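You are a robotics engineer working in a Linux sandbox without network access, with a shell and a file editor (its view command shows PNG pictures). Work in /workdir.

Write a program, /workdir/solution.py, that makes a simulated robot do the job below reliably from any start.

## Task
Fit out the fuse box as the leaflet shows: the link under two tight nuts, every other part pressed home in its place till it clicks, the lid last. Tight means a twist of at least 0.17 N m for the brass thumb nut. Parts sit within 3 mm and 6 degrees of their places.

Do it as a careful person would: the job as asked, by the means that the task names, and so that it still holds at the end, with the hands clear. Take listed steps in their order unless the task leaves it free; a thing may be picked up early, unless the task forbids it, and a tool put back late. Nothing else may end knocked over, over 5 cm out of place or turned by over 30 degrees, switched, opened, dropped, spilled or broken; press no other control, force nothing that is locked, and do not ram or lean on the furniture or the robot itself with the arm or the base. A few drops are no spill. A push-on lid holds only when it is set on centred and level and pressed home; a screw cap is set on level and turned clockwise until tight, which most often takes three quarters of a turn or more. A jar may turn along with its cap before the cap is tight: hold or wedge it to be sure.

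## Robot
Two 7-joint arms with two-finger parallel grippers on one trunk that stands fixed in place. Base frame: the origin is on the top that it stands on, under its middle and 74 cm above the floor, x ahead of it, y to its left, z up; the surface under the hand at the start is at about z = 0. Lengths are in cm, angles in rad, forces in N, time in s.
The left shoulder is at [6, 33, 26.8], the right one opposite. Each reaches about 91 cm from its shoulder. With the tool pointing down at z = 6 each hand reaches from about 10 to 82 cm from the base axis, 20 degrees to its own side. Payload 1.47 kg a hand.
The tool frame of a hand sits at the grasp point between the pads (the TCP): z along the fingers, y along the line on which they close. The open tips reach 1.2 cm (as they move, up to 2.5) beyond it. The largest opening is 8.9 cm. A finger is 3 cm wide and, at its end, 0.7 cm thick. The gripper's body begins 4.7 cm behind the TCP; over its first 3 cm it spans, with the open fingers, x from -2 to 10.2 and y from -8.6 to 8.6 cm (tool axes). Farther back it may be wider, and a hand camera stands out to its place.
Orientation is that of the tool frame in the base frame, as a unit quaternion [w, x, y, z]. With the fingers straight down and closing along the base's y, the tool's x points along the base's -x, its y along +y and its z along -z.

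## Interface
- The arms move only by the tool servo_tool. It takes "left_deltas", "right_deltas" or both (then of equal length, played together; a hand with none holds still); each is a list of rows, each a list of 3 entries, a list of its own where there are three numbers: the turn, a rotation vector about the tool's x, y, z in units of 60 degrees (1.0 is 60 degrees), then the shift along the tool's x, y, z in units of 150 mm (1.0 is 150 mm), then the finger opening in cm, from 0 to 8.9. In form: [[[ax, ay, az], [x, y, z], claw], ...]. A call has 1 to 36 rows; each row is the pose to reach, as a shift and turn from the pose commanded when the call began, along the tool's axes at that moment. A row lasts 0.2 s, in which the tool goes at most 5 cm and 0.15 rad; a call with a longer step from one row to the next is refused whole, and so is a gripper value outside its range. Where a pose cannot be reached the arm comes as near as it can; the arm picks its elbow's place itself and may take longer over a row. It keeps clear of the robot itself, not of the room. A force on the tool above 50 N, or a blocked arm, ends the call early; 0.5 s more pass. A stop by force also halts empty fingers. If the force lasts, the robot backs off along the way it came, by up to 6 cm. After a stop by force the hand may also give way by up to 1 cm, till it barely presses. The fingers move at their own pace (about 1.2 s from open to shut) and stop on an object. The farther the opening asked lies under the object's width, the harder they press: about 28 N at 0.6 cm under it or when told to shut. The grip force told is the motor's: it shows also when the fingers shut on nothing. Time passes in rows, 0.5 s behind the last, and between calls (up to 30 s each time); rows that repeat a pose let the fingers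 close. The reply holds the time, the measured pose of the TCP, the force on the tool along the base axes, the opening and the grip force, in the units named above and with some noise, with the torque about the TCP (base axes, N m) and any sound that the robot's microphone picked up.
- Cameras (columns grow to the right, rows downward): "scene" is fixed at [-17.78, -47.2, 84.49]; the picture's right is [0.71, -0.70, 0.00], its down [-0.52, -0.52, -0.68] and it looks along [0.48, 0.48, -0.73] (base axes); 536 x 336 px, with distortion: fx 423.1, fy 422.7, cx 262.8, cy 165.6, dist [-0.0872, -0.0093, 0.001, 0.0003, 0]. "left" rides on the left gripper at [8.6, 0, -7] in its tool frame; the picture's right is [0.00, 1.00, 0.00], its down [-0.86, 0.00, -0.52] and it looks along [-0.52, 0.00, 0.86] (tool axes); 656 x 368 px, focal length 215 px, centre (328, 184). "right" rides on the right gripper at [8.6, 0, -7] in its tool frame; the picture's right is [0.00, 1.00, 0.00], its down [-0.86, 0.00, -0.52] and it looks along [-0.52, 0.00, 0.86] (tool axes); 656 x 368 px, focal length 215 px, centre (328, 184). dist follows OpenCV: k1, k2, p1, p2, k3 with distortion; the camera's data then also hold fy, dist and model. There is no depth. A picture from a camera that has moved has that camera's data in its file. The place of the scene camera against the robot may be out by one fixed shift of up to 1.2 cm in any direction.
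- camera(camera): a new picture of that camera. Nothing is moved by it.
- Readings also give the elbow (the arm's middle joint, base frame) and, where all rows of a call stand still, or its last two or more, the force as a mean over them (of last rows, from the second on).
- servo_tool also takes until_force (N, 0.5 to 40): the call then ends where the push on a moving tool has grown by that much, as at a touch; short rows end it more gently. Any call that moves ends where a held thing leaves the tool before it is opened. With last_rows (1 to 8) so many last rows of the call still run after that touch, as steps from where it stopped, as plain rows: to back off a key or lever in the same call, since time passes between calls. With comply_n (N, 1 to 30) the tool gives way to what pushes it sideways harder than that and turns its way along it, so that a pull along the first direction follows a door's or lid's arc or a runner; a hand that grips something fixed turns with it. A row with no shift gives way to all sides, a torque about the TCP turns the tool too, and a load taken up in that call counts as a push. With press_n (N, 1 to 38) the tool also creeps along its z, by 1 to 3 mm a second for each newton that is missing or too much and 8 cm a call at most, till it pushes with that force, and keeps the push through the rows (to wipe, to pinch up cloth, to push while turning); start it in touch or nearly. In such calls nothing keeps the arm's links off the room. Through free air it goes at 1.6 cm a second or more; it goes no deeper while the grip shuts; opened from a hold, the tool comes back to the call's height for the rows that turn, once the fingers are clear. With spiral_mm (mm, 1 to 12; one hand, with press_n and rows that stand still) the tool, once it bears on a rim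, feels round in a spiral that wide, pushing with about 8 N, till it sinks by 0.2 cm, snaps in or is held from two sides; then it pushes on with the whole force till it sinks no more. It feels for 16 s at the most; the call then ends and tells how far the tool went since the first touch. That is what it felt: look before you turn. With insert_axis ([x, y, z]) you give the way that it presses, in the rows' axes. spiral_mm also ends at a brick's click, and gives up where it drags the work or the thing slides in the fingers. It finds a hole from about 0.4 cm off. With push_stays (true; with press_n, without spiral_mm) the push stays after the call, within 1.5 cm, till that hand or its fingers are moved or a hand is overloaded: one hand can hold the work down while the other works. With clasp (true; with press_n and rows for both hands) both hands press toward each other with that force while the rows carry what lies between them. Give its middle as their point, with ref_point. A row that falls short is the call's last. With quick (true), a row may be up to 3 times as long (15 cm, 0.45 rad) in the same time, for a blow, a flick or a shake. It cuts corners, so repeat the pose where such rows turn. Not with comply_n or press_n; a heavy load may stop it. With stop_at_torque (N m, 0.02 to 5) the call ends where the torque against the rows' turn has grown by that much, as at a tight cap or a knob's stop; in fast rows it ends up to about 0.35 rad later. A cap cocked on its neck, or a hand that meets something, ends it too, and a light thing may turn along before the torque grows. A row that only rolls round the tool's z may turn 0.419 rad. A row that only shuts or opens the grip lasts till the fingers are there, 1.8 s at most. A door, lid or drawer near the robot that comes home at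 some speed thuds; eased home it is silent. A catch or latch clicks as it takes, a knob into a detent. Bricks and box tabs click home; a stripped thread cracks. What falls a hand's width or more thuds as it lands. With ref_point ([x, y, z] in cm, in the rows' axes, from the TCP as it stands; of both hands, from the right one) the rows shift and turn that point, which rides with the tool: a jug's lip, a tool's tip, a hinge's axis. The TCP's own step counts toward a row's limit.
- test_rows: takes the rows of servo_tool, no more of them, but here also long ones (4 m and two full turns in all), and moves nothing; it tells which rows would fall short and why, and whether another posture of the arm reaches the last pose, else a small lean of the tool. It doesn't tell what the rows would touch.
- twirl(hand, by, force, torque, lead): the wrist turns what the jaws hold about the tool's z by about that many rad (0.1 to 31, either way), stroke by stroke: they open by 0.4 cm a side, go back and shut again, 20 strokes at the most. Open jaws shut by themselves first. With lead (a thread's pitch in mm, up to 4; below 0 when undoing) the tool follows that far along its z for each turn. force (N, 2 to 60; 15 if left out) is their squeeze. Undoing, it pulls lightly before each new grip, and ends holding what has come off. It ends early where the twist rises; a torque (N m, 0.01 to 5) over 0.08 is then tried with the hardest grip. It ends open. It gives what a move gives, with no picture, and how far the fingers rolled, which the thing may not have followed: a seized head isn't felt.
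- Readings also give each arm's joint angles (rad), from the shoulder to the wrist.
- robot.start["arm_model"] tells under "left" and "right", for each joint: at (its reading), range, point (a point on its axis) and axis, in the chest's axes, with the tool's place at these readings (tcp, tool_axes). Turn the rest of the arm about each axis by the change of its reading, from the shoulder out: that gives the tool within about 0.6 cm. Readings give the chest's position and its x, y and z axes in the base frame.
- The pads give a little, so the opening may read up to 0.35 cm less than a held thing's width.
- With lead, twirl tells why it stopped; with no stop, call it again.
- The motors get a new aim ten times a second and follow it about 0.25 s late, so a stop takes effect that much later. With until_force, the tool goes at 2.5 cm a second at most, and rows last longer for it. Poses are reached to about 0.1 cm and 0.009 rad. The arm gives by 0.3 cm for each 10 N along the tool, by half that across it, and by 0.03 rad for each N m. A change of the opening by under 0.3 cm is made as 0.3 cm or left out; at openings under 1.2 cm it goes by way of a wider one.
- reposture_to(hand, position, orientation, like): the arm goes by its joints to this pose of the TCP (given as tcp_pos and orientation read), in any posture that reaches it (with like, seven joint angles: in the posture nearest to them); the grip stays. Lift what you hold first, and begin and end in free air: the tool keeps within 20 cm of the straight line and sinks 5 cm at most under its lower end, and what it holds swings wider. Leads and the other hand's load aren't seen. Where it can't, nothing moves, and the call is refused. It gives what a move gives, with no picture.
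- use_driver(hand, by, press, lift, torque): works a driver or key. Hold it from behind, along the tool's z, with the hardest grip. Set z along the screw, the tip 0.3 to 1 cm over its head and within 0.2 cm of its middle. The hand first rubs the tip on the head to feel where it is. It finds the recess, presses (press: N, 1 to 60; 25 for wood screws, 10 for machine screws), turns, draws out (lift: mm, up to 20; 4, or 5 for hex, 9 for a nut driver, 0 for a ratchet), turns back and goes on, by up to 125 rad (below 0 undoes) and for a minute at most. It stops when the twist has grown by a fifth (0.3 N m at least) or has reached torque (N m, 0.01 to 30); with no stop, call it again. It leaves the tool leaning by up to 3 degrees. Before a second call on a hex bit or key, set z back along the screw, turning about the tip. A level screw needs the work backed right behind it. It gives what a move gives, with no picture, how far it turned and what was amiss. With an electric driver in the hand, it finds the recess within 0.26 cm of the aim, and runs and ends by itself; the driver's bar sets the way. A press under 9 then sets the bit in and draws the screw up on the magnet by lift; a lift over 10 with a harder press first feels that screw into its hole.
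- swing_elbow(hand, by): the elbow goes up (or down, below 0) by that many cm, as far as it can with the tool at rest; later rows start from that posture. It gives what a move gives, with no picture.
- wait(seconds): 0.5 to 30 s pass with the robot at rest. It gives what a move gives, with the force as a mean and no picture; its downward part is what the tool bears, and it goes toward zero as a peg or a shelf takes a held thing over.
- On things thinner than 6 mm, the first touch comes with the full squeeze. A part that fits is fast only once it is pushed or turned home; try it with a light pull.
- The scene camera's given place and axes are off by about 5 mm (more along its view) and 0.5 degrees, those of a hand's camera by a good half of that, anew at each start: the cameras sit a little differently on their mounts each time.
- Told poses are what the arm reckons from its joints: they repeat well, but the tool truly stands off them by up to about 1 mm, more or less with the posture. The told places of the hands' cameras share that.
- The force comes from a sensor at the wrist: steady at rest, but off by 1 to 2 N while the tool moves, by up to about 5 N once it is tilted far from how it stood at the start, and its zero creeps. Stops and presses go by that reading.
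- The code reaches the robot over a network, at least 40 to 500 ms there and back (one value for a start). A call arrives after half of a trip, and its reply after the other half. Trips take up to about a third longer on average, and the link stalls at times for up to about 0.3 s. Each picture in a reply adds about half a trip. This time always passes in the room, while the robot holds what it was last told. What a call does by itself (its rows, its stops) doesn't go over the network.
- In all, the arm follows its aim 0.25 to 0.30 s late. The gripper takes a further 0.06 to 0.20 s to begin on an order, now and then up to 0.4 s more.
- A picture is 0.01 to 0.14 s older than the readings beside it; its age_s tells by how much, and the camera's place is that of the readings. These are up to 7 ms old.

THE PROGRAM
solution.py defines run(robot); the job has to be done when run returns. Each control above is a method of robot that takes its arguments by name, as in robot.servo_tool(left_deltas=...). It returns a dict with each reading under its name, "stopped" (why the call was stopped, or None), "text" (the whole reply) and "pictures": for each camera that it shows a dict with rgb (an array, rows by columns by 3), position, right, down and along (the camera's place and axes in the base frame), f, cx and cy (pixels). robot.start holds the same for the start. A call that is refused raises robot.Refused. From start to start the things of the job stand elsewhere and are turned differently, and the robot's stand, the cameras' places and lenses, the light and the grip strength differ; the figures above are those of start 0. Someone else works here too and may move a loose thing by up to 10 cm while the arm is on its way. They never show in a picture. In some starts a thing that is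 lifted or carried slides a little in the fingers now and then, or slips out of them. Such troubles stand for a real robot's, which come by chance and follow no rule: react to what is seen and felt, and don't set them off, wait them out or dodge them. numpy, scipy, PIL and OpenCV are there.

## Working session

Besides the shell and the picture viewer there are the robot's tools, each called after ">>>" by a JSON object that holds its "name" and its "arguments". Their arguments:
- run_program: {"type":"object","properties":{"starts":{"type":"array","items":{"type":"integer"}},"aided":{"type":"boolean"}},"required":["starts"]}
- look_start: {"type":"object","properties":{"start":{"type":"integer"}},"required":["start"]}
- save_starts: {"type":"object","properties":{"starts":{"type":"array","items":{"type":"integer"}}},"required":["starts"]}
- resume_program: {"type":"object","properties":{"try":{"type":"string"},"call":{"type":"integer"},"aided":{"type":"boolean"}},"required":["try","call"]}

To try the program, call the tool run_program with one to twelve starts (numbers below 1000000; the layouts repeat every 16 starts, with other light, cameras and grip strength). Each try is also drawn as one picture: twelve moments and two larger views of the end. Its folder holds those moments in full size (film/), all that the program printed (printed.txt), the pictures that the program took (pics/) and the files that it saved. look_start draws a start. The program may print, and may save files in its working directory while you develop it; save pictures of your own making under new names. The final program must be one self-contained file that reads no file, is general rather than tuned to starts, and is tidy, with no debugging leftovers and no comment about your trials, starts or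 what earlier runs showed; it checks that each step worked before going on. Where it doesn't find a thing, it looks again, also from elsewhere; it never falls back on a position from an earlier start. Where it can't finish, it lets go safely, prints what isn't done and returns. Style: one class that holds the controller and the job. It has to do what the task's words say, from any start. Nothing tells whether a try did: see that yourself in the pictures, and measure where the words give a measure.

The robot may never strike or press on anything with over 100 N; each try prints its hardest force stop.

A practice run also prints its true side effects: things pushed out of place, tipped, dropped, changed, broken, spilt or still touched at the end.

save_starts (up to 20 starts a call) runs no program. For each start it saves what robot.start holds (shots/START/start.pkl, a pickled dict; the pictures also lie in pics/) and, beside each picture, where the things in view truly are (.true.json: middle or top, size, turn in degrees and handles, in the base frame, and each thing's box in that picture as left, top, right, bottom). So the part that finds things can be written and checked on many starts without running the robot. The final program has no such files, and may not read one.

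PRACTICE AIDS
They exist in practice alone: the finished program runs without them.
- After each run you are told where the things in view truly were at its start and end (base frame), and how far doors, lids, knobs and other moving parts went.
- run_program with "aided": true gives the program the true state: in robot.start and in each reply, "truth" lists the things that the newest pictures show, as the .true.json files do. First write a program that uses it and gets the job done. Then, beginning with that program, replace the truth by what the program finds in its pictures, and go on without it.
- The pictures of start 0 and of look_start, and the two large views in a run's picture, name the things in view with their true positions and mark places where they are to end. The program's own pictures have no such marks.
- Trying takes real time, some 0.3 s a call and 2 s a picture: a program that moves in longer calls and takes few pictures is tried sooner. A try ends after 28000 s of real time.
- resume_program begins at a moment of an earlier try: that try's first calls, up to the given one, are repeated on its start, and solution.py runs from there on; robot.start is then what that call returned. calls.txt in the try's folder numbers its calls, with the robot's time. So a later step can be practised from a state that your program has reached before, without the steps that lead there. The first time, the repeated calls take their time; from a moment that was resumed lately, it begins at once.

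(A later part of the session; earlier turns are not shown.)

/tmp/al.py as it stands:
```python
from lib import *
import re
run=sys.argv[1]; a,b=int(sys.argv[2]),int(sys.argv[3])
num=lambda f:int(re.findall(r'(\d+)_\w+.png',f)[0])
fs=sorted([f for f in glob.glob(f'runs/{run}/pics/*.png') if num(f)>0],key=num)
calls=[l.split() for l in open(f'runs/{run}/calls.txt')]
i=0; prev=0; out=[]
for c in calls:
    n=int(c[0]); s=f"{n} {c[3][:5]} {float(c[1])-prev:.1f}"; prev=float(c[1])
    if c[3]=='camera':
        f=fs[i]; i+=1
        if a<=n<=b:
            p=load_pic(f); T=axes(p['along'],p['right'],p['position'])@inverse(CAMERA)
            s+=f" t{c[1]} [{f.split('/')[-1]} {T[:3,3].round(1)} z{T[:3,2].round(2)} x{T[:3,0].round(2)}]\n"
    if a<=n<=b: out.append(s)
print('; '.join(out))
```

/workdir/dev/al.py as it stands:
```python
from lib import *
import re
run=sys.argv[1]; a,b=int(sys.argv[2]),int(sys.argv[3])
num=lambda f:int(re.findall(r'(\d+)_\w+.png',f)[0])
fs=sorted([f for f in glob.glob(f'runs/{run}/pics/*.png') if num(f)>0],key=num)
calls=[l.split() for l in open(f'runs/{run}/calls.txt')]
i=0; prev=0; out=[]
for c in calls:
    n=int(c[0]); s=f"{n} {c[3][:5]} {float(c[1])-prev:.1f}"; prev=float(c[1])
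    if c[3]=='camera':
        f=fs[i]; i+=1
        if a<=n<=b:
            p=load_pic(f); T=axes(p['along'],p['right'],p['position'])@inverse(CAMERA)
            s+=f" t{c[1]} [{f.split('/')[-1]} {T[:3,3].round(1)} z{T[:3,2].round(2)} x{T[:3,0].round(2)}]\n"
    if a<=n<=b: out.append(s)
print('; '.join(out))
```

```bash
cd /workdir && cat src/f_look.py; cat src/d_grasp.py
```

```text
    # ---- looking

    def view_from(self, hand, target, most_strain=3.0):
        """A picture from that tool pose, or None if the hand can't get there."""
        angles = self.reach(hand, target)
        if angles is None or strain(angles) > most_strain:
            return None
        try:
            self.travel(hand, target)
        except NoWay:
            return None
        return self.picture(hand)

    def view_of(self, hand, spot, distance, yaws, slants=(25, 40)):
        """A picture of a spot from the first of these sides that the hand can see it from, or None."""
        screens = self.fixtures + solids_of(self.racks) + ROBOT_SOLIDS + self.hand_model(OTHER[hand])
        screens = [solid for solid in screens if clearance(spot[None], [solid])[0] > 0]
        for most_strain, farther, slant, yaw in itertools.product((0.8, 3.0), (0, 7), slants, yaws):
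            target = looking_at(spot, distance + farther, yaw, slant)
            if not hidden(spot[None], (target @ CAMERA)[:3, 3], screens)[0]:
                view = self.view_from(hand, target, most_strain)
                if view is not None:
                    return view
        return None

    def find_box(self):
        views = []
        for x, y, slant in ((34, 20, 18), (32, 34, 10), (30, 14, 30)):
            for hand in HANDS:
                view = self.view_from(hand, looking_at((x, y * SIDE[hand], 0), 38, 0, slant))
                views += [view] if view else []
            self.box = locate_box(views) if views else None
            if self.box is not None:
                return views
        raise Setback("the fuse box isn't to be seen")

    def find_fixtures(self, views):
        """Place the box, the wall, the racks and the leaflet among the things to keep clear of."""
        self.fixtures, self.markings = moved(BOX_SOLIDS + [WALL], self.box), moved(BOX_MARKINGS, self.box)
        self.racks = []
        for model, usual in RACKS:
            self.racks.append(Rack(model, locate_fixture(model, self.box @ usual, views, self.scenery(), (7, 8))))
        model, usual = LEAFLET
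        self.fixtures += moved([LEAFLET_STAND], locate_fixture(model, self.box @ usual, views, self.scenery(), (5, 15)))

    def calibrate(self):
        """Look at the box from all sides to learn its place and how each camera sits on its hand."""
        views = []
        for hand in HANDS:
            self.park(OTHER[hand])
            for yaw, slant, distance in ((0, 20, 27), (0, 25, 18), (90, 25, 18), (180, 25, 18), (270, 20, 19),
                                         (180, 8, 22)):
                view = self.view_from(hand, self.box @ looking_at((0, 0, FLOOR), distance, yaw * SIDE[hand], slant))
                views += [view] if view else []
        for reach in (1.12, 0.48):
            sightings = [measure_slots(view, self.box, reach) for view in views]
            counts = [sum(len(slots) for view, (slots, _) in zip(views, sightings) if view.hand == hand)
                      for hand in HANDS]
            if min(counts) < 30:
                raise Setback("too few of the box's slots are seen to calibrate the cameras")
            self.box, self.mount, self.bias, miss = solve_mounts(views, sightings, self.box)
        self.aim = dict.fromkeys(HANDS)
        if miss > 0.5:
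            raise Setback("the pictures of the box don't agree")
        return views

    def overview(self, spots, distance=30, yaws=(0, 180, 90, 270)):
        """Pictures from above some spots on the table."""
        views = []
        for hand in sorted(HANDS, key=self.is_parked):
            mine = [spot for spot in spots if nearest_hand(spot) == hand]
            if mine:
                self.park(OTHER[hand])
            views += [self.view_of(hand, np.array([x, y, 1.0]), distance, yaws[::1 if x > 20 else -1], (15, 30))
                      for x, y in mine]
        return [view for view in views if view]

    def table_spots(self, spread=1.0):
        """Spots about the box; with a spread of 1.4 they lie near the table's edges."""
        x, y = self.box[:2, 3]
        return [(spot_x, y + side * spread) for side in (-38, -13, 13, 38)
                for spot_x in (x - 16 + 30 * spread, x - 6, 12 / spread)]

    def missing(self):
        """The kinds still to be fitted whose places aren't known."""
        kinds = [step.kind for step in self.todo if step not in self.threaded]
        for thing in self.loose + [held for held in self.held.values() if held]:
            if thing.kind in kinds:
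                kinds.remove(thing.kind)
        return kinds

    def spot_things(self, views, reach, spot=None, sought=None):
        """Add what the views show of the missing things, within reach of a spot or else to both sides of the box.

        Gives the doubtful fits of the sought kind.
        """
        x, y = self.box[:2, 3]
        grid = (level_grid(shift((x + 35) / 2, y), (x + 41) / 2, reach, 0.4) if spot is None
                else level_grid(shift(*spot[:2]), reach, reach, 0.4))
        if not self.missing() or len(views) < 2:
            return []
        found = detect(views, self.scenery(), self.racks, self.missing(), grid, self.loose + self.seated,
                       self.mistakes, sought)
        self.note("spotted", [(thing.kind, thing.middle.round(1).tolist(), round(thing.merit, 2)) for thing in found] if len(found) < 4 else len(found), "missing", len(self.missing()) - len(found))
        self.loose += [thing for thing in found if thing.merit > FAIR]
        return [thing for thing in found if thing.merit <= FAIR]

    def survey(self):
        """Get to know the bench: the box, the cameras, the fixtures and the loose things."""
        views = self.find_box()
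        self.find_fixtures(views)
        views = self.calibrate()[::2] + self.overview(self.table_spots())
        self.find_fixtures(views)
        self.spot_things(views, 55)
        self.note("survey", self.box[:3, 3], "missing", self.missing())
        return True

    def search(self, kind, attempt):
        """Look for what is missing: first about where it was last, then all over and from other sides."""
        distance, spread = 37 if kind == "lid" else 26, (1.15, 1.15, 1.4, 0.9, 1.4)[attempt % 5]
        yaws = (0, 180, 90, 270) if attempt % 2 else (90, 270, 0, 180)
        doubtful = []
        if self.last_seen is not None and self.missing():
            spots = [tuple(self.last_seen[:2] + offset) for offset in ((0, -7), (-5, 7), (5, 7))]
            doubtful += self.spot_things(self.overview(spots, distance, yaws), 26, self.last_seen, kind)
        self.last_seen = None
        if self.missing():
            views = self.overview(self.table_spots(spread), distance, yaws)
            doubtful += self.spot_things(views, 30 + 25 * spread, sought=kind)
        if not any(thing.kind == kind for thing in self.loose):
            if not doubtful:
                self.mistakes.clear()
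                raise Setback(f"no {kind} is to be seen")
            self.loose.append(max(doubtful, key=lambda thing: thing.merit))

    def review(self, target, views):
        """Fit a thing and its neighbours anew to close views; gives the thing as it is now."""
        for rack in self.racks:
            if rack.distance(target.middle) < 5:
                rack.follow(views, self.scenery(rack))
        for thing in [other for other in self.loose if other is not target and other.kind != "lid"
                      and np.linalg.norm(other.middle - target.middle) < 7]:
            if all(sees(view, thing.middle + 0.5 * Z, self.scenery(thing)) for view in views):
                fresh = examine(thing.kind, views, self.scenery(thing), thing.middle, reach=0.6, guesses=[thing.pose])
                if fresh.merit > CLEAR:
                    self.loose[self.loose.index(thing)] = fresh
        self.loose.remove(target)
        pale = [kind for kind in PALE if any(step.kind == kind for step in self.todo)]
        kinds = pale if target.kind in pale else [target.kind]
        fits = [examine(kind, views, self.scenery(), target.middle, guesses=[target.pose] * (kind == target.kind))
                for kind in kinds]
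        if max(thing.merit for thing in fits) < 1.25 * CLEAR:
            grid = level_grid(shift(*target.middle[:2]), 7, 7, 0.4)
            fits += detect(views, self.scenery(), [], [target.kind], grid, self.loose + self.seated, self.mistakes,
                           target.kind)
        fresh = max(fits, key=lambda thing: thing.merit)
        latest = np.prod(Fitter(fresh.shape, views[-1:], self.scenery(), fresh.middle).merits(fresh.pose))
        self.note("review", target.kind, fresh.kind, fresh.merit, latest, fresh.middle, fresh.pose[2, :3])
        if min(fresh.merit, 1.4 * latest) < (FAINT if fresh.kind in (*PALE, "lid") else CLEAR):
            self.last_seen = target.middle
            self.mistakes.append(target)
            raise Setback(f"the {target.kind} isn't where it was seen")
        if fresh.kind != target.kind:
            self.loose = [thing for thing in self.loose if thing.kind != fresh.kind] + [fresh]
            raise Setback(f"what looked like the {target.kind} is the {fresh.kind}")
        if fresh.kind == "nut" and abs(fresh.pose[2, 2]) > 0.7 and len(views) > 1 and shows_collar(views, fresh.pose):
            fresh.pose = fresh.pose @ NUT_OVER
        fresh.reviewed = True
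        self.loose.append(fresh)
        self.spot_things(views, 7, fresh.middle)
        return fresh

    def inspect(self, thing):
        """Take a close look at a thing from two sides."""
        hand = nearest_hand(thing.middle)
        self.park(OTHER[hand])
        views = [self.view_of(hand, thing.middle, 17 + thing.shape.size.max() / 2, yaws)
                 for yaws in ((90, 45, 135, 0), (270, 225, 315, 180))]
        thing.reviewed = True
        if all(views):
            self.review(thing, views)

    def side_view(self, hand):
        """A picture by the other hand of what a hand holds, taken across the sight of its own camera, or None."""
        tool, model = self.tool(hand), self.held[hand].shape
        foot = place(tool @ self.held[hand].pose, (0, 0, model.size[2] - 0.4))
        spot = foot - min(2.5, model.size[0] / 2) * tool[:3, 0]
        yaws = sorted(heading(tool) + np.array([90, -90, 125, -125, 160, -160, 60, -60]),
                      key=lambda yaw: -np.cos(np.radians(yaw - 70 * SIDE[hand])))
        return self.view_of(OTHER[hand], spot, 18 + model.size.max() / 2, yaws, (60, 68, 50))

    def measure_held(self, hand, side_view):
        """Learn from a hand's own camera and a side view how its part sits between the pads."""
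        held, tool = self.held[hand], self.tool(hand)
        views = [self.picture(hand), side_view]
        for view in views:
            view.open[:] = 1
        frame = tool @ held.pose
        known = self.scenery() + [solid for each in HANDS for solid in self.hand_model(each)[:8]]
        fitter = Fitter(held.shape, views, known, place(frame, held.shape.middle))
        along, across, down = tool[:3, :3].T
        may_roll = held.shape.round and held.use == "pass"
        shifts = [np.r_[way, 0, 0, 0] for way in (0.2 * along, 0.04 * across, 0.2 * down)]
        turns = [np.r_[0, 0, 0, way] for way in [0.07 * across] + [0.12 * frame[:3, 2]] * may_roll]
        freedom = np.array(shifts + turns)
        found = max((fitter.refine(frame, freedom * scale, 3) for scale in (0.5, 1, 2, 2)), key=first)[1]
        if held.use == "pass":
            rolls = range(-84, 85, 12) if may_roll else held.shape.rolls
            found = max((fitter.refine(found @ turn(Z, roll), freedom * 0.4) for roll in rolls), key=first)[1]
        change = inverse(tool @ shift(*held.middle)) @ found @ inverse(held.pose) @ shift(*held.middle)
        self.note("held", held.kind, fitter.score(found), fitter.score(frame), fitter.merits(found), change[:3, 3], np.degrees(rotation_vector(change)), self.robot.near(shift(*place(found, held.shape.middle)), tool, place(found, held.shape.middle)))
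        self.dump("held", hand, held, views, known, tool)
        if np.prod(fitter.merits(found)) > 0.1:
            held.pose = inverse(tool) @ found

# -------------------------------------------------------------------------------- grasping

PAD = 1.5
NUT = 2.24
SWING = 32.0
TIGHT = 0.22
MOVING = 6.0
AWKWARD = 18.0


def hold_width(model):
    return np.ptp(model.solids[0].corners @ model.grip)


def top_grip(model, spin=0.0, pitch=0.0):
    """The tool's pose in a part's frame when it holds the part by its top to set it in."""
    along = np.cross(model.grip, Z)
    corner = -np.sign(pitch) * np.array([min(PAD, np.ptp(model.solids[0].corners @ along) / 2), PAD])
    return (turn(Z, spin) @ axes(Z, along) @ shift(corner[0], 0, model.depth) @ turn(Y, pitch)
            @ shift(-corner[1], 0, -tip_reach(hold_width(model))))


def spins(model):
    """The turns about its own axis with which a part may be held, the best first."""
    return sorted(range(0, 360, 15 if model.round else 180), key=lambda spin: abs((spin + 90) % 180 - 90))


def hand_room(tool, openings, solids):
    """The room that a hand leaves to the table and the solids."""
    spheres = carried(tool, np.vstack([hand_spheres(round(opening, 1)) for opening in openings]))
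    return min(room_left(spheres, solids), (spheres[:, 2] - spheres[:, 3]).min())


def taking_spins(model, giver, width):
    """The top grips with which a second hand may take a part that the first holds so (in the part's frame)."""
    if giver[2, 0] < 0.5:
        return []
    solids = moved(hand_solids(width + 1.2), giver)
    result = []
    for spin in spins(model):
        taker = top_grip(model, spin)
        if 0.15 < abs(taker[:3, 1] @ giver[:3, 1]) < 0.98:
            continue
        spheres = carried(taker, hand_spheres(round(hold_width(model) + 1.2, 1)))
        fingertips = spheres[:, 3] == 0
        if (room_left(spheres[fingertips], moved(finger_solids(width), giver)) > 0.1
                and room_left(spheres[~fingertips], solids) > 0.5 and taker[:3, 0] @ giver[:3, 2] > -0.5):
            result.append(spin)
    return result


def askew(kind, up):
    """Degrees between the way up of a part (in its own frame) and the nearest in which it's easy to take."""
    model = SHAPES[kind]
    if kind in STANDING:
        cosine = -up[2]
    elif model.round:
        cosine = np.hypot(up[0], up[1])
    else:
        cosine = max(abs(up @ turn(Z, roll)[:3, 1]) for roll in model.rolls)
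    return np.degrees(np.arccos(np.clip(cosine, -1, 1)))


def laying_pitches(kind, grip):
    """The pitches with which a hand may lay down a part that it holds so, each after a cost; the best first."""
    pitches = range(-30, 61, 6)
    ups = [(upright((0, 0, 0), 0, pitch) @ inverse(grip))[2, :3] for pitch in pitches]
    return sorted((askew(kind, up) / 10 + abs(pitch) / 100, pitch) for up, pitch in zip(ups, pitches))


def closing_axes(thing):
    """Lines (in the part's frame) along which the jaws may close on it, each with a cost."""
    up = thing.pose[2, :3]
    if thing.kind == "link":
        lines = [(X, 1.0), (Y, 0.0 if up[2] < -0.5 else 9.0), (Z, 9.0)]
    elif not thing.shape.round:
        lines = [(X, 0.0), (Y, 0.0), (Z, 2.0)]
    elif abs(up[2]) < 0.7:
        lines = [(unit(np.cross(up, Z)), 0.0), (Z, 2.0)]
    else:
        lines = [(turn(Z, angle)[:3, 0], 0.0) for angle in range(0, 180, 15)]
    return [(jaw, cost) for jaw, cost in lines if abs(jaw @ up) < 0.6]


def side_grips(thing):
    """Tool poses in the part's frame that pinch its body, each with the width held and a cost."""
    model, up = thing.shape, thing.pose[2, :3]
    for jaw, cost in closing_axes(thing):
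        body, second = (solid.corners for solid in model.solids[:2])
        body = second if np.ptp(second @ jaw) > np.ptp(body @ jaw) + 0.3 else body
        low, high = body.min(0), body.max(0)
        size = np.array([0.8, 0.8, high[2] - low[2]]) if model.round else np.maximum(high - low, 0.7)
        cloud = (low + high) / 2 + size * np.array(list(itertools.product(np.linspace(-0.45, 0.45, 8), repeat=3)))
        ends = (body if abs(jaw @ model.grip) > 0.9 and thing.kind == "link" else model.corners) @ jaw
        width, area = np.ptp(ends), size.prod() / np.abs(jaw @ np.diag(size)).max()
        centre = (low + high) / 2
        centre = centre + jaw * ((ends.max() + ends.min()) / 2 - centre @ jaw)
        down = unit(jaw * (jaw @ up) - up)
        pitches, far = ((0, 12, -12, 24, -24), 0.5) if jaw is Z else ((0, 12, -12, 24, -24, 30, -30, 36, -36), 2.0)
        for sign, pitch, offset in itertools.product((1, -1), pitches, np.arange(-far, far + 0.1, 0.25)):
            base = axes(down, np.cross(sign * jaw, down), centre) @ turn(Y, pitch) @ shift(offset, 0, 0)
            local = place(inverse(base), cloud)
            depths = local[np.abs(local[:, 0]) < PAD, 2]
            if len(depths):
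                yield base, depths, area / len(cloud), width, cost + abs(pitch) / 20


def grasps(thing, solids):
    """All the ways to take a thing, cheapest first."""
    model, result = thing.shape, []
    span = np.linalg.norm(model.size) / 2
    close = [solid for solid in solids if clearance(thing.middle[None], [solid])[0] < span + 9]

    def consider(grip, width, cost, use, slacks):
        tool = thing.pose @ grip
        for slack in slacks:
            if width + slack <= WIDE and hand_room(tool, (width, width + slack), close) > 0.09:
                spare = hand_room(tool @ shift(z=-0.4), (width, width + slack), close)
                cost += 6 * max(0.0, 0.45 - spare) + 1.5 * max(0.0, 1.2 - slack)
                result.append(SimpleNamespace(tool=tool, grip=grip, width=width, opening=width + slack,
                                              use=use, cost=cost))
                return True
        return False

    if thing.pose[2, 2] < -0.8:
        pitches = (0, 12, -12, 24, -24) if thing.kind in ("link", "lid") else (0,)
        for spin, pitch in itertools.product(spins(model), pitches):
            cost = abs(pitch) / 10 + (thing.kind == "flasher") * abs(np.sin(np.radians(spin)))
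            consider(top_grip(model, spin, pitch), hold_width(model), cost, "set",
                     (2.4 if thing.kind == "lid" else 1.2, 0.6))
    if thing.kind != "lid":
        for base, depths, piece, width, cost in side_grips(thing):
            tips = place(thing.pose @ base, [(x, y * (width / 2 + 1.3), 0) for x in (-PAD, PAD) for y in (-1, 1)])
            depth = min(depths.max() + 0.5, (tips[:, 2].min() - 0.12) / -(thing.pose @ base)[2, 2])
            for _ in range(6):
                area, grip = piece * (depths < depth).sum(), base @ shift(z=depth - tip_reach(width))
                if area < 0.42 or abs(base[2, 1]) > 0.9 and depth < 0.2:
                    break
                room = hand_room(thing.pose @ grip, (width,), close)
                if room > 0.09:
                    use = "pass" if thing.kind not in STANDING and taking_spins(model, grip, width) else "move"
                    share = (depths < depth).sum() / 512
                    onward = MOVING + laying_pitches(thing.kind, grip)[0][0] if use == "move" else 0.0
                    consider(grip, width, cost + 2 * (1 - share) + 6 * max(0.0, 0.8 - area) + onward, use, (1.2, 0.6))
                    break
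                depth -= max(0.06, 0.12 - room)
    return sorted(result, key=lambda grasp: grasp.cost)


def nearest_hand(spot):
    """The hand on a spot's side, unless the spot is too near to that arm's base."""
    hand = "left" if spot[1] > 0 else "right"
    return hand if np.hypot(spot[0] - 6, abs(spot[1]) - 33) > 17 else OTHER[hand]
```

```bash
cd /workdir && ./py dev/al.py 058_start147 124 192 | fold -w 250; ./py dev/al.py 058_start147 260 600 | grep -o '[0-9]* camer[^]]*\]' | awk '{printf "%s %s %s %s %s %s %s | ", $1,$4,$5,$6,$7,$8,$9} NR%3==0{print ""}'
```

```text
124 twirl 50.8; 125 servo 1.0; 126 servo 1.0; 127 servo 0.9; 128 repos 3.1; 129 servo 0.9; 130 servo 2.1; 131 servo 1.5; 132 servo 3.6; 133 servo 2.9; 134 servo 3.9; 135 servo 2.9; 136 servo 3.9; 137 servo 2.9; 138 servo 4.1; 139 servo 3.0; 140 servo
 3.9; 141 servo 2.9; 142 servo 4.1; 143 servo 2.9; 144 servo 4.1; 145 servo 2.9; 146 servo 4.0; 147 servo 2.9; 148 servo 3.9; 149 servo 2.9; 150 servo 4.1; 151 servo 3.1; 152 servo 4.3; 153 servo 2.8; 154 servo 3.9; 155 servo 2.9; 156 servo 3.9; 157 
servo 2.9; 158 servo 4.1; 159 servo 2.9; 160 servo 4.1; 161 servo 2.8; 162 servo 3.9; 163 servo 2.9; 164 servo 4.1; 165 servo 2.9; 166 servo 4.1; 167 servo 2.9; 168 servo 4.3; 169 servo 2.9; 170 servo 3.8; 171 servo 2.9; 172 servo 4.1; 173 servo 2.9;
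 174 servo 3.9; 175 servo 1.9; 176 servo 3.9; 177 servo 2.9; 178 servo 4.3; 179 servo 2.1; 180 servo 3.9; 181 servo 2.9; 182 servo 1.3; 183 servo 1.2; 184 servo 1.5; 185 servo 3.0; 186 servo 1.0; 187 repos 3.3; 188 repos 1.7; 189 repos 8.5; 190 camer
 0.1 t531.2 [225_left.png [53.3 27.7 17. ] z[-0.28  0.   -0.96] x[-0.96 -0.    0.28]]
; 191 repos 2.8; 192 camer 0.1 t534.1 [227_left.png [28.9 27.9 16.9] z[-0.28 -0.   -0.96] x[-0.96  0.    0.28]]

260 t696.0 [300_right.png [ 28.5 -21.1 16.9] | 262 t711.7 [303_right.png [ 60.9 -40.7 17. | 264 t714.3 [305_right.png [ 28.8 -40.6 16.9] | 
267 t721.3 [308_right.png [56.3 -5.2 16.3]  | 269 t728.4 [310_right.png [28.9 -5.6 16.9]  | 272 t733.8 [313_right.png [ 8.3 -4.7 16.9] | 
277 t743.8 [318_left.png [61.2 28.9 23.7]  | 280 t747.5 [321_left.png [29.2 30.7 16.9]  | 282 t751.6 [324_left.png [61.2 65.6 17. ] | 
284 t754.3 [326_left.png [29.3 65.7 17. ] | 286 t756.5 [328_left.png [ 9.2 66.1 17. | 289 t770.6 [331_left.png [53.3 27.8 17. ] | 
291 t772.9 [333_left.png [28.8 27.8 17. ] | 293 t780.5 [335_left.png [53.3 56.5 17. ] | 295 t782.7 [337_left.png [28.8 56.6 17. ] | 
297 t790.0 [339_left.png [10.7 56.1 17. ] | 300 t797.1 [343_right.png [ 53.8 -30.8 16.9] | 302 t802.4 [345_right.png [ 28.4 -30.7 16.9] | 
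304 t805.8 [347_right.png [52.9 -2. 16.9]  | 306 t808.8 [349_right.png [28.5 -1.9 17. ] | 308 t812.4 [351_right.png [10.3 -1.4 16.9]  | 
310 t824.2 [353_right.png [ 53.5 -31.1 16.9] | 312 t826.4 [355_right.png [ 28.9 -31.2 16.9] | 314 t829.8 [357_right.png [53.4 -2.5 16.9]  | 
316 t832.6 [359_right.png [28.9 -2.4 16.9]  | 318 t837.0 [362_right.png [10.3 -1.4 17. ] | 322 t845.4 [366_left.png [53.7 27.5 17. ] | 
324 t848.4 [368_left.png [29.3 27.4 17. ] | 326 t850.9 [370_left.png [53.9 56.3 17. ] | 328 t852.8 [372_left.png [29.3 56.2 17. ] | 
330 t854.9 [374_left.png [11.1 56.6 17. ] | 334 t870.5 [378_left.png [58.9 31.2 23.7]  | 337 t874.6 [381_left.png [28.8 31.1 17. ] | 
339 t878.3 [383_left.png [61.8 66.1 16.9]  | 341 t883.0 [386_left.png [28.8 66.1 17. ] | 343 t886.7 [388_left.png [ 8.8 66.6 17. | 
346 t894.1 [391_right.png [ 60.5 -40.1 16.9] | 349 t898.0 [394_right.png [ 28.4 -40.2 16.9] | 352 t906.5 [397_right.png [56.3 -5.2 16.2]  | 
354 t908.5 [399_right.png [28.4 -5.2 16.9]  | 356 t912.3 [401_right.png [ 8.3 -4.7 16.9] | 358 t918.7 [403_right.png [ 45.9 -21.7 16.8] | 
360 t920.4 [405_right.png [ 28.9 -21.6 16.9] | 364 t931.7 [410_left.png [ 13.5 -13.2 22.3] | 367 t938.5 [413_left.png [46.3 0.8 16.9]  | 
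369 t941.0 [415_left.png [29.4 0.7 17.1]  | 371 t943.5 [417_left.png [13.1 1.2 17. ] | 373 t945.9 [419_left.png [46.4 24.2 17. ] | 
375 t947.8 [421_left.png [29.4 24.1 17. ] | 377 t950.7 [423_left.png [46.2 46.6 17. ] | 379 t953.2 [425_left.png [29.3 46.6 16.9]  | 
383 t969.6 [429_left.png [59. 31.1 23.7]  | 386 t973.5 [432_left.png [28.9 31.1 17. ] | 388 t977.9 [434_left.png [61.8 66.2 16.9]  | 
390 t982.6 [437_left.png [28.8 66.2 17. ] | 392 t986.3 [439_left.png [ 8.8 66.6 17. | 395 t993.0 [442_right.png [ 60.4 -40.2 16.9] | 
398 t997.1 [445_right.png [ 28.4 -40.2 16.9] | 401 t1005.6 [448_right.png [56.3 -5.2 16.2]  | 403 t1007.6 [450_right.png [28.4 -5.2 17. ] | 
405 t1011.6 [452_right.png [ 8.4 -4.7 16.9] | 407 t1017.8 [454_right.png [ 53.4 -31.2 16.9] | 409 t1020.0 [456_right.png [ 28.9 -31.2 16.9] | 
411 t1022.6 [458_right.png [53.4 -2.3 16.9]  | 413 t1025.4 [460_right.png [28.9 -2.4 16.9]  | 415 t1029.8 [462_right.png [10.4 -1.5 16.9]  | 
419 t1038.2 [467_left.png [53.8 27.4 17. ] | 421 t1040.4 [469_left.png [29.2 27.4 17. ] | 423 t1042.9 [471_left.png [53.8 56.2 17. ] | 
425 t1045.0 [473_left.png [29.3 56.2 17. ] | 427 t1047.1 [475_left.png [11.1 56.6 17. ] | 430 t1062.1 [478_left.png [53.3 27.9 17. ] | 
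432 t1064.4 [480_left.png [28.8 27.9 17. ] | 434 t1071.9 [482_left.png [53.3 56.7 17. ] | 436 t1074.2 [484_left.png [28.8 56.7 16.9]  | 
438 t1081.5 [486_left.png [10.7 56.1 17. ] | 441 t1088.6 [489_right.png [ 53.9 -30.7 16.9] | 443 t1093.9 [492_right.png [ 28.5 -30.7 16.9] | 
445 t1096.7 [494_right.png [53. -1.9 16.9]  | 447 t1098.8 [496_right.png [28.4 -1.9 16.9]  | 449 t1102.5 [498_right.png [10.2 -1.5 16.9]  | 
452 t1116.7 [501_right.png [ 60.9 -40.5 16.9] | 454 t1120.0 [503_right.png [ 28.9 -40.7 16.9] | 457 t1127.3 [506_right.png [56.4 -5.2 16.3]  | 
459 t1134.4 [508_right.png [28.9 -5.6 16.9]  | 462 t1139.8 [511_right.png [ 8.4 -4.7 16.9] | 467 t1152.1 [517_left.png [61.3 28.9 23.7]  | 
470 t1155.8 [520_left.png [29.3 30.7 17. ] | 472 t1159.1 [522_left.png [61.3 65.7 16.9]  | 474 t1161.6 [524_left.png [29.2 65.7 17. ] | 
476 t1163.8 [526_left.png [ 9.2 66.1 17. | 480 t1180.7 [530_left.png [ 13.5 -13.1 22.4] | 483 t1189.1 [533_left.png [45.8 1.2 17. ] | 
485 t1191.6 [535_left.png [28.9 1.2 17. ] | 487 t1199.6 [537_left.png [13.6 1.6 17. ] | 489 t1203.7 [539_left.png [46.7 24.6 17. ] | 
491 t1208.4 [541_left.png [28.8 24.6 17. ] | 493 t1216.1 [544_left.png [45.8 47.1 17. ] | 495 t1218.0 [546_left.png [28.8 47.2 17. ] | 
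498 t1227.2 [549_right.png [ 45.4 -21.2 17. | 500 t1229.8 [551_right.png [ 28.5 -21.1 16.9] | 502 t1244.5 [553_right.png [ 61. -40.7 16.9] | 
504 t1247.0 [555_right.png [ 28.9 -40.6 16.9] | 507 t1254.9 [558_right.png [56.3 -5.2 16.2]  | 509 t1262.0 [560_right.png [28.9 -5.7 16.9]  | 
512 t1267.3 [563_right.png [ 8.4 -4.8 16.9] | 517 t1278.3 [568_left.png [61.4 28.9 23.8]  | 520 t1283.0 [572_left.png [29.3 30.6 17. ] | 
522 t1286.4 [574_left.png [61.3 65.7 17. ] | 524 t1289.0 [576_left.png [29.3 65.6 17. ] | 526 t1291.2 [578_left.png [ 9.3 66.1 17. | 
529 t1305.7 [581_left.png [53.3 27.8 16.9]  | 531 t1307.8 [583_left.png [28.8 27.9 16.9]  | 533 t1315.4 [585_left.png [53.3 56.6 17. ] | 
535 t1317.7 [587_left.png [28.8 56.6 17. ] | 537 t1325.0 [589_left.png [10.6 56.2 17. ] | 540 t1331.4 [592_right.png [ 53.8 -30.7 16.9] | 
542 t1335.9 [594_right.png [ 28.4 -30.7 16.9] | 544 t1338.5 [596_right.png [52.9 -1.8 16.9]  | 546 t1340.8 [598_right.png [28.4 -1.9 16.9]  | 
548 t1344.5 [600_right.png [10.3 -1.4 16.9]  | 554 t1358.4 [607_left.png [19.7 28.6 8.7]  | 573 t1397.7 [626_right.png [16.8 -5. 7.3]  | 
576 t1401.5 [629_right.png [17.8 -5. 10. ] | 
```

```bash
cd /workdir && cat dev/regress.py dev/mock.py dev/lib.py dev/rv.py; cat src/e_motion.py
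```

```text
from rv import *
import os
from multiprocessing import Pool
def one(d):
    run=d[5:]; n=int(sorted(glob.glob(d+'/state_*.pkl'))[0][-8:-4]); j=state(run,n); j.note=lambda *a:0
    vs=[v for v in views(run) if v.n<=n]; vs=vs[2:14:2]+vs[14:]
    for v in vs: v.frame=j.bias[v.hand]@v.told@j.mount[v.hand]
    old=j.loose; j.loose=[]; t0=time.time()
    j.find_fixtures(vs); j.spot_things(vs,55)
    L=place(inverse(j.box),j.fixtures[-1].corners[1:3].mean(0))
    out=f"{int(d.split('start')[1])%16:2d} {run:13s} leaflet {L[:2].round(1)} {time.time()-t0:.0f}s old {len(old)} new {len(j.loose)} {j.missing()}"
    for t in j.loose:
        o=min([o for o in old if o.kind==t.kind],key=lambda o:np.linalg.norm(o.middle-t.middle),default=None)
        if o is None or np.linalg.norm(o.middle-t.middle)>0.5 or not t.shape.round and np.abs(np.abs(o.pose[2,:3])-np.abs(t.pose[2,:3])).max()>0.5 and 'relay' not in t.kind:
            out+=f"\n     {t.kind} {t.middle.round(1)} {t.pose[2,:3].round(1)} {t.merit:.2f} was "+(f"{o.middle.round(1)} {o.pose[2,:3].round(1)} {o.merit:.2f}" if o else 'none')
    return out
ds=[d for d in sorted(glob.glob('runs/0*_start*')) if glob.glob(d+'/state_*.pkl') and os.path.exists(d+'/views.pkl') and int(sorted(glob.glob(d+'/state_*.pkl'))[0][-8:-4])<80 and d[5:8] in sys.argv[1:]]
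with Pool(2) as p:
    for r in sorted(p.map(one,ds,1)): print(r)
from lib import *
class Mock:
    """kinematics only"""
    class Refused(Exception): pass
    def __init__(s,n):
        s.start=pickle.load(open(f'/workdir/shots/{n}/start.pkl','rb')); s.r=dict(s.start); s.r['stopped']=None
        s.ch={h:arm_chain(s.start['arm_model'][h],np.array(s.start['chest position'])) for h in HANDS}; s.log=[]
    def T(s,h):
        w,x,y,z=s.r[h+'_orientation']; return pose(Rotation.from_quat([x,y,z,w]).as_matrix(),s.r[h+'_tcp_pos'])
    def set(s,h,T,q):
        x,y,z,w=Rotation.from_matrix(T[:3,:3]).as_quat(); s.r=dict(s.r); s.r.update({h+'_orientation':[w,x,y,z],h+'_tcp_pos':T[:3,3].tolist(),h+'_joint angles':list(q)})
    def reposture_to(s,hand,position,orientation,like):
        w,x,y,z=orientation; s.set(hand,pose(Rotation.from_quat([x,y,z,w]).as_matrix(),position),like); s.log.append('swing'); return s.r
    def servo_tool(s,**k):
        for h in HANDS:
            if h+'_deltas' in k:
                T0=s.T(h); q=np.array(s.r[h+'_joint angles']); c=s.ch[h]
                for a,b,cl in k[h+'_deltas']:
                    T=T0@nudge([*np.array(b)*15,*np.array(a)*np.radians(60)]); q,e=converge(c,T,q,0.08)
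                if e>5e-3: print('MOCK short',h,e)
                s.set(h,T,q); s.r[h+'_gripper_width']=cl
        s.log.append('glide'); return s.r
def truth(n):
    T={}
    for f in glob.glob(f'/workdir/shots/{n}/pics/*.true.json'):
        d=json.load(open(f)); d=d if isinstance(d,list) else d.get('things',d)
        for t in d: T[(t['name'],tuple(t['centre']))]=t
    return list(T.values())
Mock.swing_elbow=lambda s,hand,by: s.r
import sys,glob,json,pickle,time,numpy as np,cv2
sys.path.insert(0,'/workdir/dev')
from mont import mont
np.set_printoptions(precision=3,suppress=True,linewidth=200)
_src=''.join(open(f).read() for f in sorted(glob.glob('/workdir/src/*.py')))
if open('/workdir/dev/_all.py').read()!=_src: open('/workdir/dev/_all.py','w').write(_src)
from _all import *
def load_pic(path):
    p=json.load(open(path[:-4]+'.json')); p['rgb']=np.ascontiguousarray(cv2.imread(path)[...,::-1]); return p
def view_of(path,hand,opening=8.9):
    p=load_pic(path); told=axes(p['along'],p['right'],p['position'])
    v=make_view(p,hand,told@inverse(CAMERA),opening); return v
def fat(d,white=None):
    v=SimpleNamespace(**d); v.maps={}
    v.open=np.ones(v.rgb.shape[:2],np.float32); paint(v.open,v,moved(hand_solids(v.opening)[:-1],v.tool),0.0,grow=9)
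    if white is not None: v.white=white[v.hand]
    return v
def wire(im,v,solids,col=(255,0,255),k=1):
    for s in solids:
        n=len(s.corners)//2
        for a,b in [(i,(i+1)%n) for i in range(n)]+[(n+i,n+(i+1)%n) for i in range(n)]+([] if s.smooth else [(i,n+i) for i in range(n)]):
            p=project(v,np.linspace(s.corners[a],s.corners[b],12)); p=p[p[:,0]>-900]
            if len(p)>1: cv2.polylines(im,[np.round(((p+.5)*k-.5).clip(-3000,3000)*16).astype(np.int32)],False,col,1,cv2.LINE_AA,4)
    return im
def crop(v,p,r=3.2,size=120,im=None):
    c=project(v,p); d=np.linalg.norm(np.array(p)-v.frame[:3,3]); R=r/d*v.focal
    g=np.linspace(-R,R,size); px=np.stack(np.meshgrid(c[0]+g,c[1]+g),-1).astype(np.float32)
    return cv2.remap(v.rgb if im is None else im,px,None,cv2.INTER_CUBIC)
from ds import *
def unpickle_all(path):
    out=[]
    with open(path,'rb') as f:
        while True:
            try: out.append(pickle.load(f))
            except EOFError: return out
def rundir(r):
    return sorted(glob.glob(f'/workdir/runs/{r}*'))[0]
def views(r):
    d=rundir(r); pics=[(f,json.load(open(f))) for f in sorted(glob.glob(d+'/pics/*.json')) if 'true' not in f and '/000_' not in f and 'scene' not in f]
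    out=[]; k=0
    for m in unpickle_all(d+'/views.pkl'):
        while k<len(pics) and np.abs(np.array(pics[k][1]['position'])-m['told'][:3,3]).max()>0.011: k+=1
        if k>=len(pics): break
        m['rgb']=np.ascontiguousarray(cv2.imread(pics[k][0][:-5]+'.png')[...,::-1]); m['file']=pics[k][0][:-5]+'.png'; k+=1
        v=fat(m); out.append(v)
    return out
def state(r,n=None):
    fs=sorted(glob.glob(rundir(r)+'/state_*.pkl')); f=fs[-1] if n is None else [f for f in fs if int(f[-8:-4])<=n][-1]
    from mock import Mock
    j=FuseBoxJob(Mock(0)); d=pickle.load(open(f,'rb')); allsteps=[s for g in LEAFLET_STEPS for s in g]
    for k in('loose','seated','mistakes'): d[k]=[Thing(*t) for t in d[k]]
    d['held']={h:t and Held(*t) for h,t in d['held'].items()}; d['todo']=[allsteps[i] for i in d['todo']]
    if d['racks'] and not isinstance(d['racks'][0],tuple): d['fixtures']=d['fixtures'][:10]+d['fixtures'][12:]; d['markings']=d['markings'][:len(BOX_MARKINGS)]; d['racks']=[(r.shape,r.pose) for r in d['racks']]
    d['racks']=[Rack(*r) for r in d['racks']]
    d.pop("last_station",0); d['mistakes']=collections.deque(d['mistakes'],4); vars(j).update(d); j.note=lambda *a: print(*a); j.dump=lambda *a:0; j.save=lambda:0
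    return j
def save(name,im): cv2.imwrite(f'/workdir/v/{name}.png',np.ascontiguousarray(im[...,::-1]))
# --------------------------------------------------------------------------------- the job

class Setback(Exception):
    """A step didn't work out; the job looks again and tries anew."""


class NoWay(Setback):
    """An arm can't get to a pose from where it is; nothing has been touched."""


# Steps back along the fingers and straight up that take a hand clear of things.
RETREATS = ((0, 0), (3, 0), (7, 0), (0, 5), (12, 0), (0, 12))


def parking(hand):
    return upright((24, 66 * SIDE[hand], 30), 180 + 40 * SIDE[hand])


class FuseBoxJob:
    """Drives both arms through the leaflet's steps."""

    def __init__(self, robot):
        self.robot = robot
        self.readings = robot.start
        chest = np.array(robot.start["chest position"], float)
        self.chains = {hand: arm_chain(robot.start["arm_model"][hand], chest) for hand in HANDS}
        self.claw = {hand: self.opening(hand) for hand in HANDS}
        self.aim = dict.fromkeys(HANDS)
        self.mount = {hand: np.eye(4) for hand in HANDS}
        self.bias = {hand: np.eye(4) for hand in HANDS}
        self.home = {hand: self.tool(hand) for hand in HANDS}
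        self.trail = {hand: [(self.tool(hand), self.angles(hand))] for hand in HANDS}
        self.white = dict.fromkeys(HANDS)
        self.held = dict.fromkeys(HANDS)
        self.box = None
        self.fixtures = []
        self.markings = []
        self.bumps = []
        self.racks = []
        self.loose = []
        self.seated = []
        self.threaded = {}
        self.mistakes = collections.deque(maxlen=4)
        self.failed_grasps = []
        self.last_seen = None
        self.clicked = False
        self.setbacks = 0
        self.todo = [step for group in LEAFLET_STEPS for step in group]

    # ---- readings

    def tool(self, hand):
        w, x, y, z = self.readings[hand + "_orientation"]
        return self.bias[hand] @ pose(Rotation.from_quat([x, y, z, w]).as_matrix(), self.readings[hand + "_tcp_pos"])

    def opening(self, hand):
        return round(float(np.clip(self.readings[hand + "_gripper_width"], 0.0, WIDE)), 2)

    def angles(self, hand):
        return np.array(self.readings[hand + "_joint angles"])

    def force(self, hand):
        return np.array(self.readings[hand + "_wrist_force"])

    def call(self, control, **arguments):
        """Use a control, note what was heard, and make sure that nothing held has been lost."""
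        try:
            self.readings = getattr(self.robot, control)(**arguments)
        except self.robot.Refused as refusal:
            raise NoWay(f"{control} was refused: {refusal}") from refusal
        heard = str(self.readings.get("heard"))
        self.clicked = (self.clicked or "snap" in heard or "click" in heard) and "pop" not in heard
        for hand, held in self.held.items():
            if held and self.opening(hand) < held.width - 0.45:
                raise self.slipped(hand)

    def slipped(self, hand):
        """The setback when the fingers have closed further; what still hangs in them is only to be laid down."""
        held, self.held[hand], self.aim[hand] = self.held[hand], None, None
        self.last_seen = self.tool(hand)[:3, 3]
        self.stand(hand, 3)
        if self.opening(hand) < self.claw[hand] + 0.25:
            return Setback(f"the {held.kind} has left the {hand} hand")
        self.held[hand] = Held(held.kind, shift(z=1) @ held.pose, self.opening(hand), "move")
        return Setback(f"the {held.kind} has slid in the {hand} hand")

    def picture(self, hand):
        picture = self.robot.camera(camera=hand)["pictures"][hand]
        view = make_view(picture, hand, inverse(self.bias[hand]) @ self.tool(hand), self.opening(hand))
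        view.frame = self.bias[hand] @ view.told @ self.mount[hand]
        if self.white[hand] is None:
            self.white[hand] = table_colour([view])
        view.white = self.white[hand]
        return view

    # ---- moving

    def commanded(self, hand):
        """The pose from which the next rows count."""
        tool, aim = self.tool(hand), self.aim[hand]
        give = 0.25 + 0.06 * np.linalg.norm(self.force(hand))
        return aim if aim is not None and gap(tool, aim)[0] < give else tool

    def follow(self, hand, path, claws=None, **options):
        """Move through a list of poses and openings; tells whether the move ran to its end."""
        back, claws = inverse(self.commanded(hand)), claws or [self.claw[hand]] * len(path)
        rows = [[(rotation_vector(back @ frame) / np.radians(60)).tolist(), (place(back, frame[:3, 3]) / 15).tolist(),
                 float(claw)] for frame, claw in zip(path, claws)]
        self.claw[hand] = claws[-1]
        self.call("servo_tool", **{hand + "_deltas": rows}, **options)
        whole = not self.readings["stopped"]
        self.aim[hand] = path[-1] if whole else None
        return whole

    def glide(self, hand, target, step=3.0, **options):
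        """Move in a straight line; tells whether the move ran to its end."""
        return self.follow(hand, line(self.commanded(hand), target, step), **options)

    def move(self, hand, target, step=3.0, **options):
        """Move in a straight line that has to be free."""
        if not self.glide(hand, target, step, **options):
            raise Setback(f"the {hand} hand has met something")
        if not within(self.tool(hand), target, 0.35, 4.0):
            self.aim[hand] = None
            raise NoWay(f"the {hand} hand falls short of its place")

    def stand(self, hand, count, **options):
        self.call("servo_tool", **{hand + "_deltas": [[[0, 0, 0], [0, 0, 0], float(self.claw[hand])]] * count},
                  **options)

    def grip(self, hand, claw):
        self.claw[hand] = claw
        self.stand(hand, 2)

    def obstacles(self, *without):
        things = [thing for thing in self.racks + self.loose + self.seated if thing not in without]
        return self.fixtures + [solid for thing in things for solid in moved([thing.shape.hull], thing.pose)]

    def scenery(self, *without):
        """All that pictures are known to show."""
        things = [thing for thing in self.racks + self.loose + self.seated if thing not in without]
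        return self.fixtures + self.markings + ROBOT_SOLIDS + solids_of(things)

    def hand_model(self, hand):
        return moved(hand_solids(self.opening(hand)), self.tool(hand))

    def load_spheres(self, hand):
        """Spheres over a hand and what it holds, in the tool's frame."""
        spheres = hand_spheres(round(self.opening(hand), 1))
        held = self.held[hand]
        if held is not None:
            points = place(held.pose, np.vstack([held.shape.corners, held.shape.edges[::4, :3]]))
            spheres = np.vstack([spheres, np.column_stack([points, np.full(len(points), 0.01)])])
        return spheres

    def bulk(self, hand, angles=None):
        """Spheres over a whole arm and its load, as it stands or in another posture."""
        angles = self.angles(hand) if angles is None else angles
        upper, fore = arm_spheres(self.chains[hand], angles)
        spheres = carried(forward(self.chains[hand], angles)[0], self.load_spheres(hand))
        return np.vstack([upper + (0, 0, 0, 3.3), fore, spheres[spheres[:, 3] > 0]])

    def posture(self, hand, target):
        return posture(self.chains[hand], SIDE[hand], target)

    def present_chain(self, hand):
        """An arm's joints, corrected so that they give the tool's present pose exactly."""
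        chain = self.chains[hand]
        error = inverse(forward(chain, self.angles(hand))[0]) @ self.tool(hand)
        return SimpleNamespace(**{**vars(chain), "tool": chain.tool @ error})

    def arm_room(self, hand, angles, spheres, solids, bulk):
        """The room that a posture leaves to the things and the table, and to the robot itself."""
        upper, fore = arm_spheres(self.chains[hand], angles)
        outer = np.vstack([carried(forward(self.chains[hand], angles)[0], spheres), fore])
        return (min(room_left(outer, solids), (outer[:, 2] - outer[:, 3]).min()),
                min(room_left(outer, KEEP_OUT), sphere_gap(np.vstack([outer[outer[:, 3] > 0], upper]), bulk) - 2))

    def reach(self, hand, target, margin=1.0, bulk=None):
        """A posture in which the hand stands at the target with room to spare, or None."""
        angles = self.posture(hand, target)
        if angles is None:
            return None
        bulk = self.bulk(OTHER[hand]) if bulk is None else bulk
        things, own = self.arm_room(hand, angles, self.load_spheres(hand), self.obstacles(), bulk)
        return angles if things > margin and own > 0.3 else None

    def sweep_is_free(self, hand, start, end, margin, wary=False):
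        """Whether turning the joints evenly from one posture to another keeps clear of everything.

        Near the robot itself the arm may choose a lower way of its own; a wary check leaves room for that.
        """
        spheres, solids, bulk = self.load_spheres(hand), self.obstacles() + self.bumps, self.bulk(OTHER[hand])
        postures = np.linspace(start, end, 4 + int(np.abs(end - start).max() / 0.2))
        things, own = np.transpose([self.arm_room(hand, angles, spheres, solids, bulk) for angles in postures])
        return (things.min() > margin + 4 * (wary and own.min() < 3)
                and own.min() > min(margin / 3, own[0] - 0.3, own[-1] - 0.3))

    def reposture(self, hand, target, angles):
        """Go by the joints to a pose in that posture; tells whether the hand has got there."""
        told = inverse(self.bias[hand]) @ target
        x, y, z, w = Rotation.from_matrix(told[:3, :3]).as_quat()
        self.aim[hand] = None
        self.call("reposture_to", hand=hand, position=told[:3, 3].tolist(),
                  orientation=[float(w), float(x), float(y), float(z)], like=angles.tolist())
        return not self.readings["stopped"] and gap(self.tool(hand), target)[0] <= 0.6

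    def swing(self, hand, target, angles, margin):
        """Turn the joints evenly to a pose; an arm that is stopped goes back, and later swings shun that spot."""
        chain = self.chains[hand]
        if not self.sweep_is_free(hand, self.angles(hand), angles, margin):
            raise NoWay(f"the {hand} arm stands badly for its way")
        start = (self.tool(hand), self.angles(hand))
        for like in pieces(chain, start[1], angles):
            before = (self.tool(hand), self.angles(hand))
            if not self.reposture(hand, target if np.allclose(like, angles) else forward(chain, like)[0], like):
                self.bumps = self.bumps[-3:] + moved([slab(6, 6, (-3, 3))], shift(*self.tool(hand)[:3, 3]))
                with contextlib.suppress(NoWay):
                    self.reposture(hand, *before)
                raise Setback(f"the {hand} arm has stopped on its way")
        self.aim[hand] = target
        self.trail[hand] = [(target, angles), start] + self.trail[hand][:4]

    def stations(self, hand, end, margin):
        """Poses at, behind or over a pose, to which the arm may swing, with their postures."""
        poses = [shift(z=up) @ end @ shift(z=-back) for back, up in RETREATS]
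        stations = [(station, self.reach(hand, station, 1.2 * margin)) for station in poses]
        return [(station, angles) for station, angles in stations if angles is not None]

    def departures(self, hand, sideways, margin):
        """Poses, with their postures, to which a hand can draw back before its arm swings."""
        here, now, chain = self.tool(hand), self.angles(hand), self.present_chain(hand)
        if sideways:
            ways = [turn(Z, SIDE[hand] * angle)[:3, 0] for angle in (45, 0, 90, -45, 135, -90, 180)]
            poses = [self.trail[hand][0][0]] + [shift(*9 * way + 5 * Z) @ here for way in ways]
        else:
            poses = [shift(z=up) @ here @ shift(z=-back) for back, up in RETREATS]
        spheres, solids, bulk = self.load_spheres(hand), self.obstacles(), self.bulk(OTHER[hand])
        least = min(0.3, self.arm_room(hand, now, spheres, solids, bulk)[1] - 0.3)
        for frame in poses:
            angles, error = converge(chain, frame, now, 0.07)
            things, own = self.arm_room(hand, angles, spheres, solids, bulk)
            if (error < 4e-3 and things > margin + 0.1 and own > least
                    and (not sideways or self.line_is_free(hand, frame))):
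                yield frame, angles

    def route(self, hand, target, failures, margin):
        """The legs of a clear way to a pose as (pose, posture), or None; after failures, a more roundabout one.

        Out of a tight corner the way may lead back through the places where the arm has lately been.
        """
        ends, hub = self.stations(hand, target, margin), upright((32, 24 * SIDE[hand], 28), 135 * SIDE[hand])
        ends, hub = ends[min(failures, len(ends) - 1):], [(hub, self.posture(hand, hub))]
        ways = [(sideways, between) for sideways in (False, True) for between in ([], hub)][min(failures, 3):]
        ways += [(False, self.trail[hand][:count] + onward) for count in (2, 4, 6) for onward in ([], hub)]
        for sideways, between in ways if ends else ():
            starts = list(self.departures(hand, sideways, margin))[max(0, failures - 2):]
            for wary in (True, False):
                def free(*legs):
                    return all(self.sweep_is_free(hand, one[1], two[1], margin, wary)
                               for one, two in itertools.pairwise(legs))

                pairs = sorted(itertools.product(range(len(starts)), range(len(ends))), key=sum)
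                for start, end in pairs if free(*between) else ():
                    if free(starts[start], *between[:1] or [ends[end]]) and free(*between[-1:], ends[end]):
                        return [starts[start], *between, ends[end]]
        return None

    def line_is_free(self, hand, target):
        """Whether the arm can go straight to a pose, elbow up and no nearer to things than at the line's ends."""
        here, angles, chain = self.tool(hand), self.angles(hand), self.present_chain(hand)
        spheres, solids, bulk = self.load_spheres(hand), self.obstacles(), self.bulk(OTHER[hand])
        most_twist, rooms = max(0.6, abs(angles[2]) + 0.2), []
        for frame in [here] + line(here, target, 2.0):
            angles, error = converge(chain, frame, angles, 0.07)
            if error > 4e-3 or abs(angles[2]) > most_twist:
                return False
            rooms.append(self.arm_room(hand, angles, spheres, solids, bulk))
        return (np.min(rooms, axis=0) > np.clip(np.minimum(rooms[0], rooms[-1]) - 0.3, 0, (2.0, 0.3))).all()

    def travel(self, hand, target):
        """Go to a pose in free air by a way that is clear."""
        for failures in itertools.count():
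            if within(self.tool(hand), target, 3.0, 25.0):
                break
            if abs(self.angles(hand)[2]) > 0.8:
                with contextlib.suppress(NoWay):
                    self.call("swing_elbow", hand=hand, by=30)
            routes = ((self.route(hand, target, failures, margin), margin) for margin in (3.0, 1.2) if failures < 6)
            legs, margin = next(filter(first, routes), (None, None))
            if legs is None:
                if not self.line_is_free(hand, target):
                    raise NoWay(f"there is no clear way for the {hand} arm")
                break
            with contextlib.suppress(NoWay):
                if not within(self.tool(hand), legs[0][0], 0.5, 5.0):
                    self.move(hand, legs[0][0])
                for station, angles in legs[1:]:
                    if np.abs(angles - self.angles(hand)).max() > 0.03:
                        self.swing(hand, station, angles, margin * 2 / 3)
                break
        if not within(self.commanded(hand), target, 0.03, 0.3):
            self.move(hand, target)

    def is_parked(self, hand):
        return gap(self.tool(hand), parking(hand))[0] < 1

    def park(self, hand):
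        """Take an arm out of the way; if the other arm bars its way, that one goes first."""
        if not self.is_parked(hand):
            try:
                self.travel(hand, parking(hand))
            except NoWay:
                self.travel(OTHER[hand], parking(OTHER[hand]))
                self.travel(hand, parking(hand))

    def parked_bulk(self, hand):
        return self.bulk(hand, self.posture(hand, parking(hand)))
```

```bash
cd /workdir && cat > /tmp/q1.py <<'E'
import sys; sys.path.insert(0,'dev')
import cv2, numpy as np
fs=['225_left','227_left','279_left','291_left','607_left','587_left']
ims=[cv2.imread(f'runs/058_start147/pics/{f}.png') for f in fs]
cv2.imwrite('v/q1.png',np.vstack([np.hstack(ims[i:i+2]) for i in (0,2,4)]))
E
./py /tmp/q1.py
```

```text
(no output)
```

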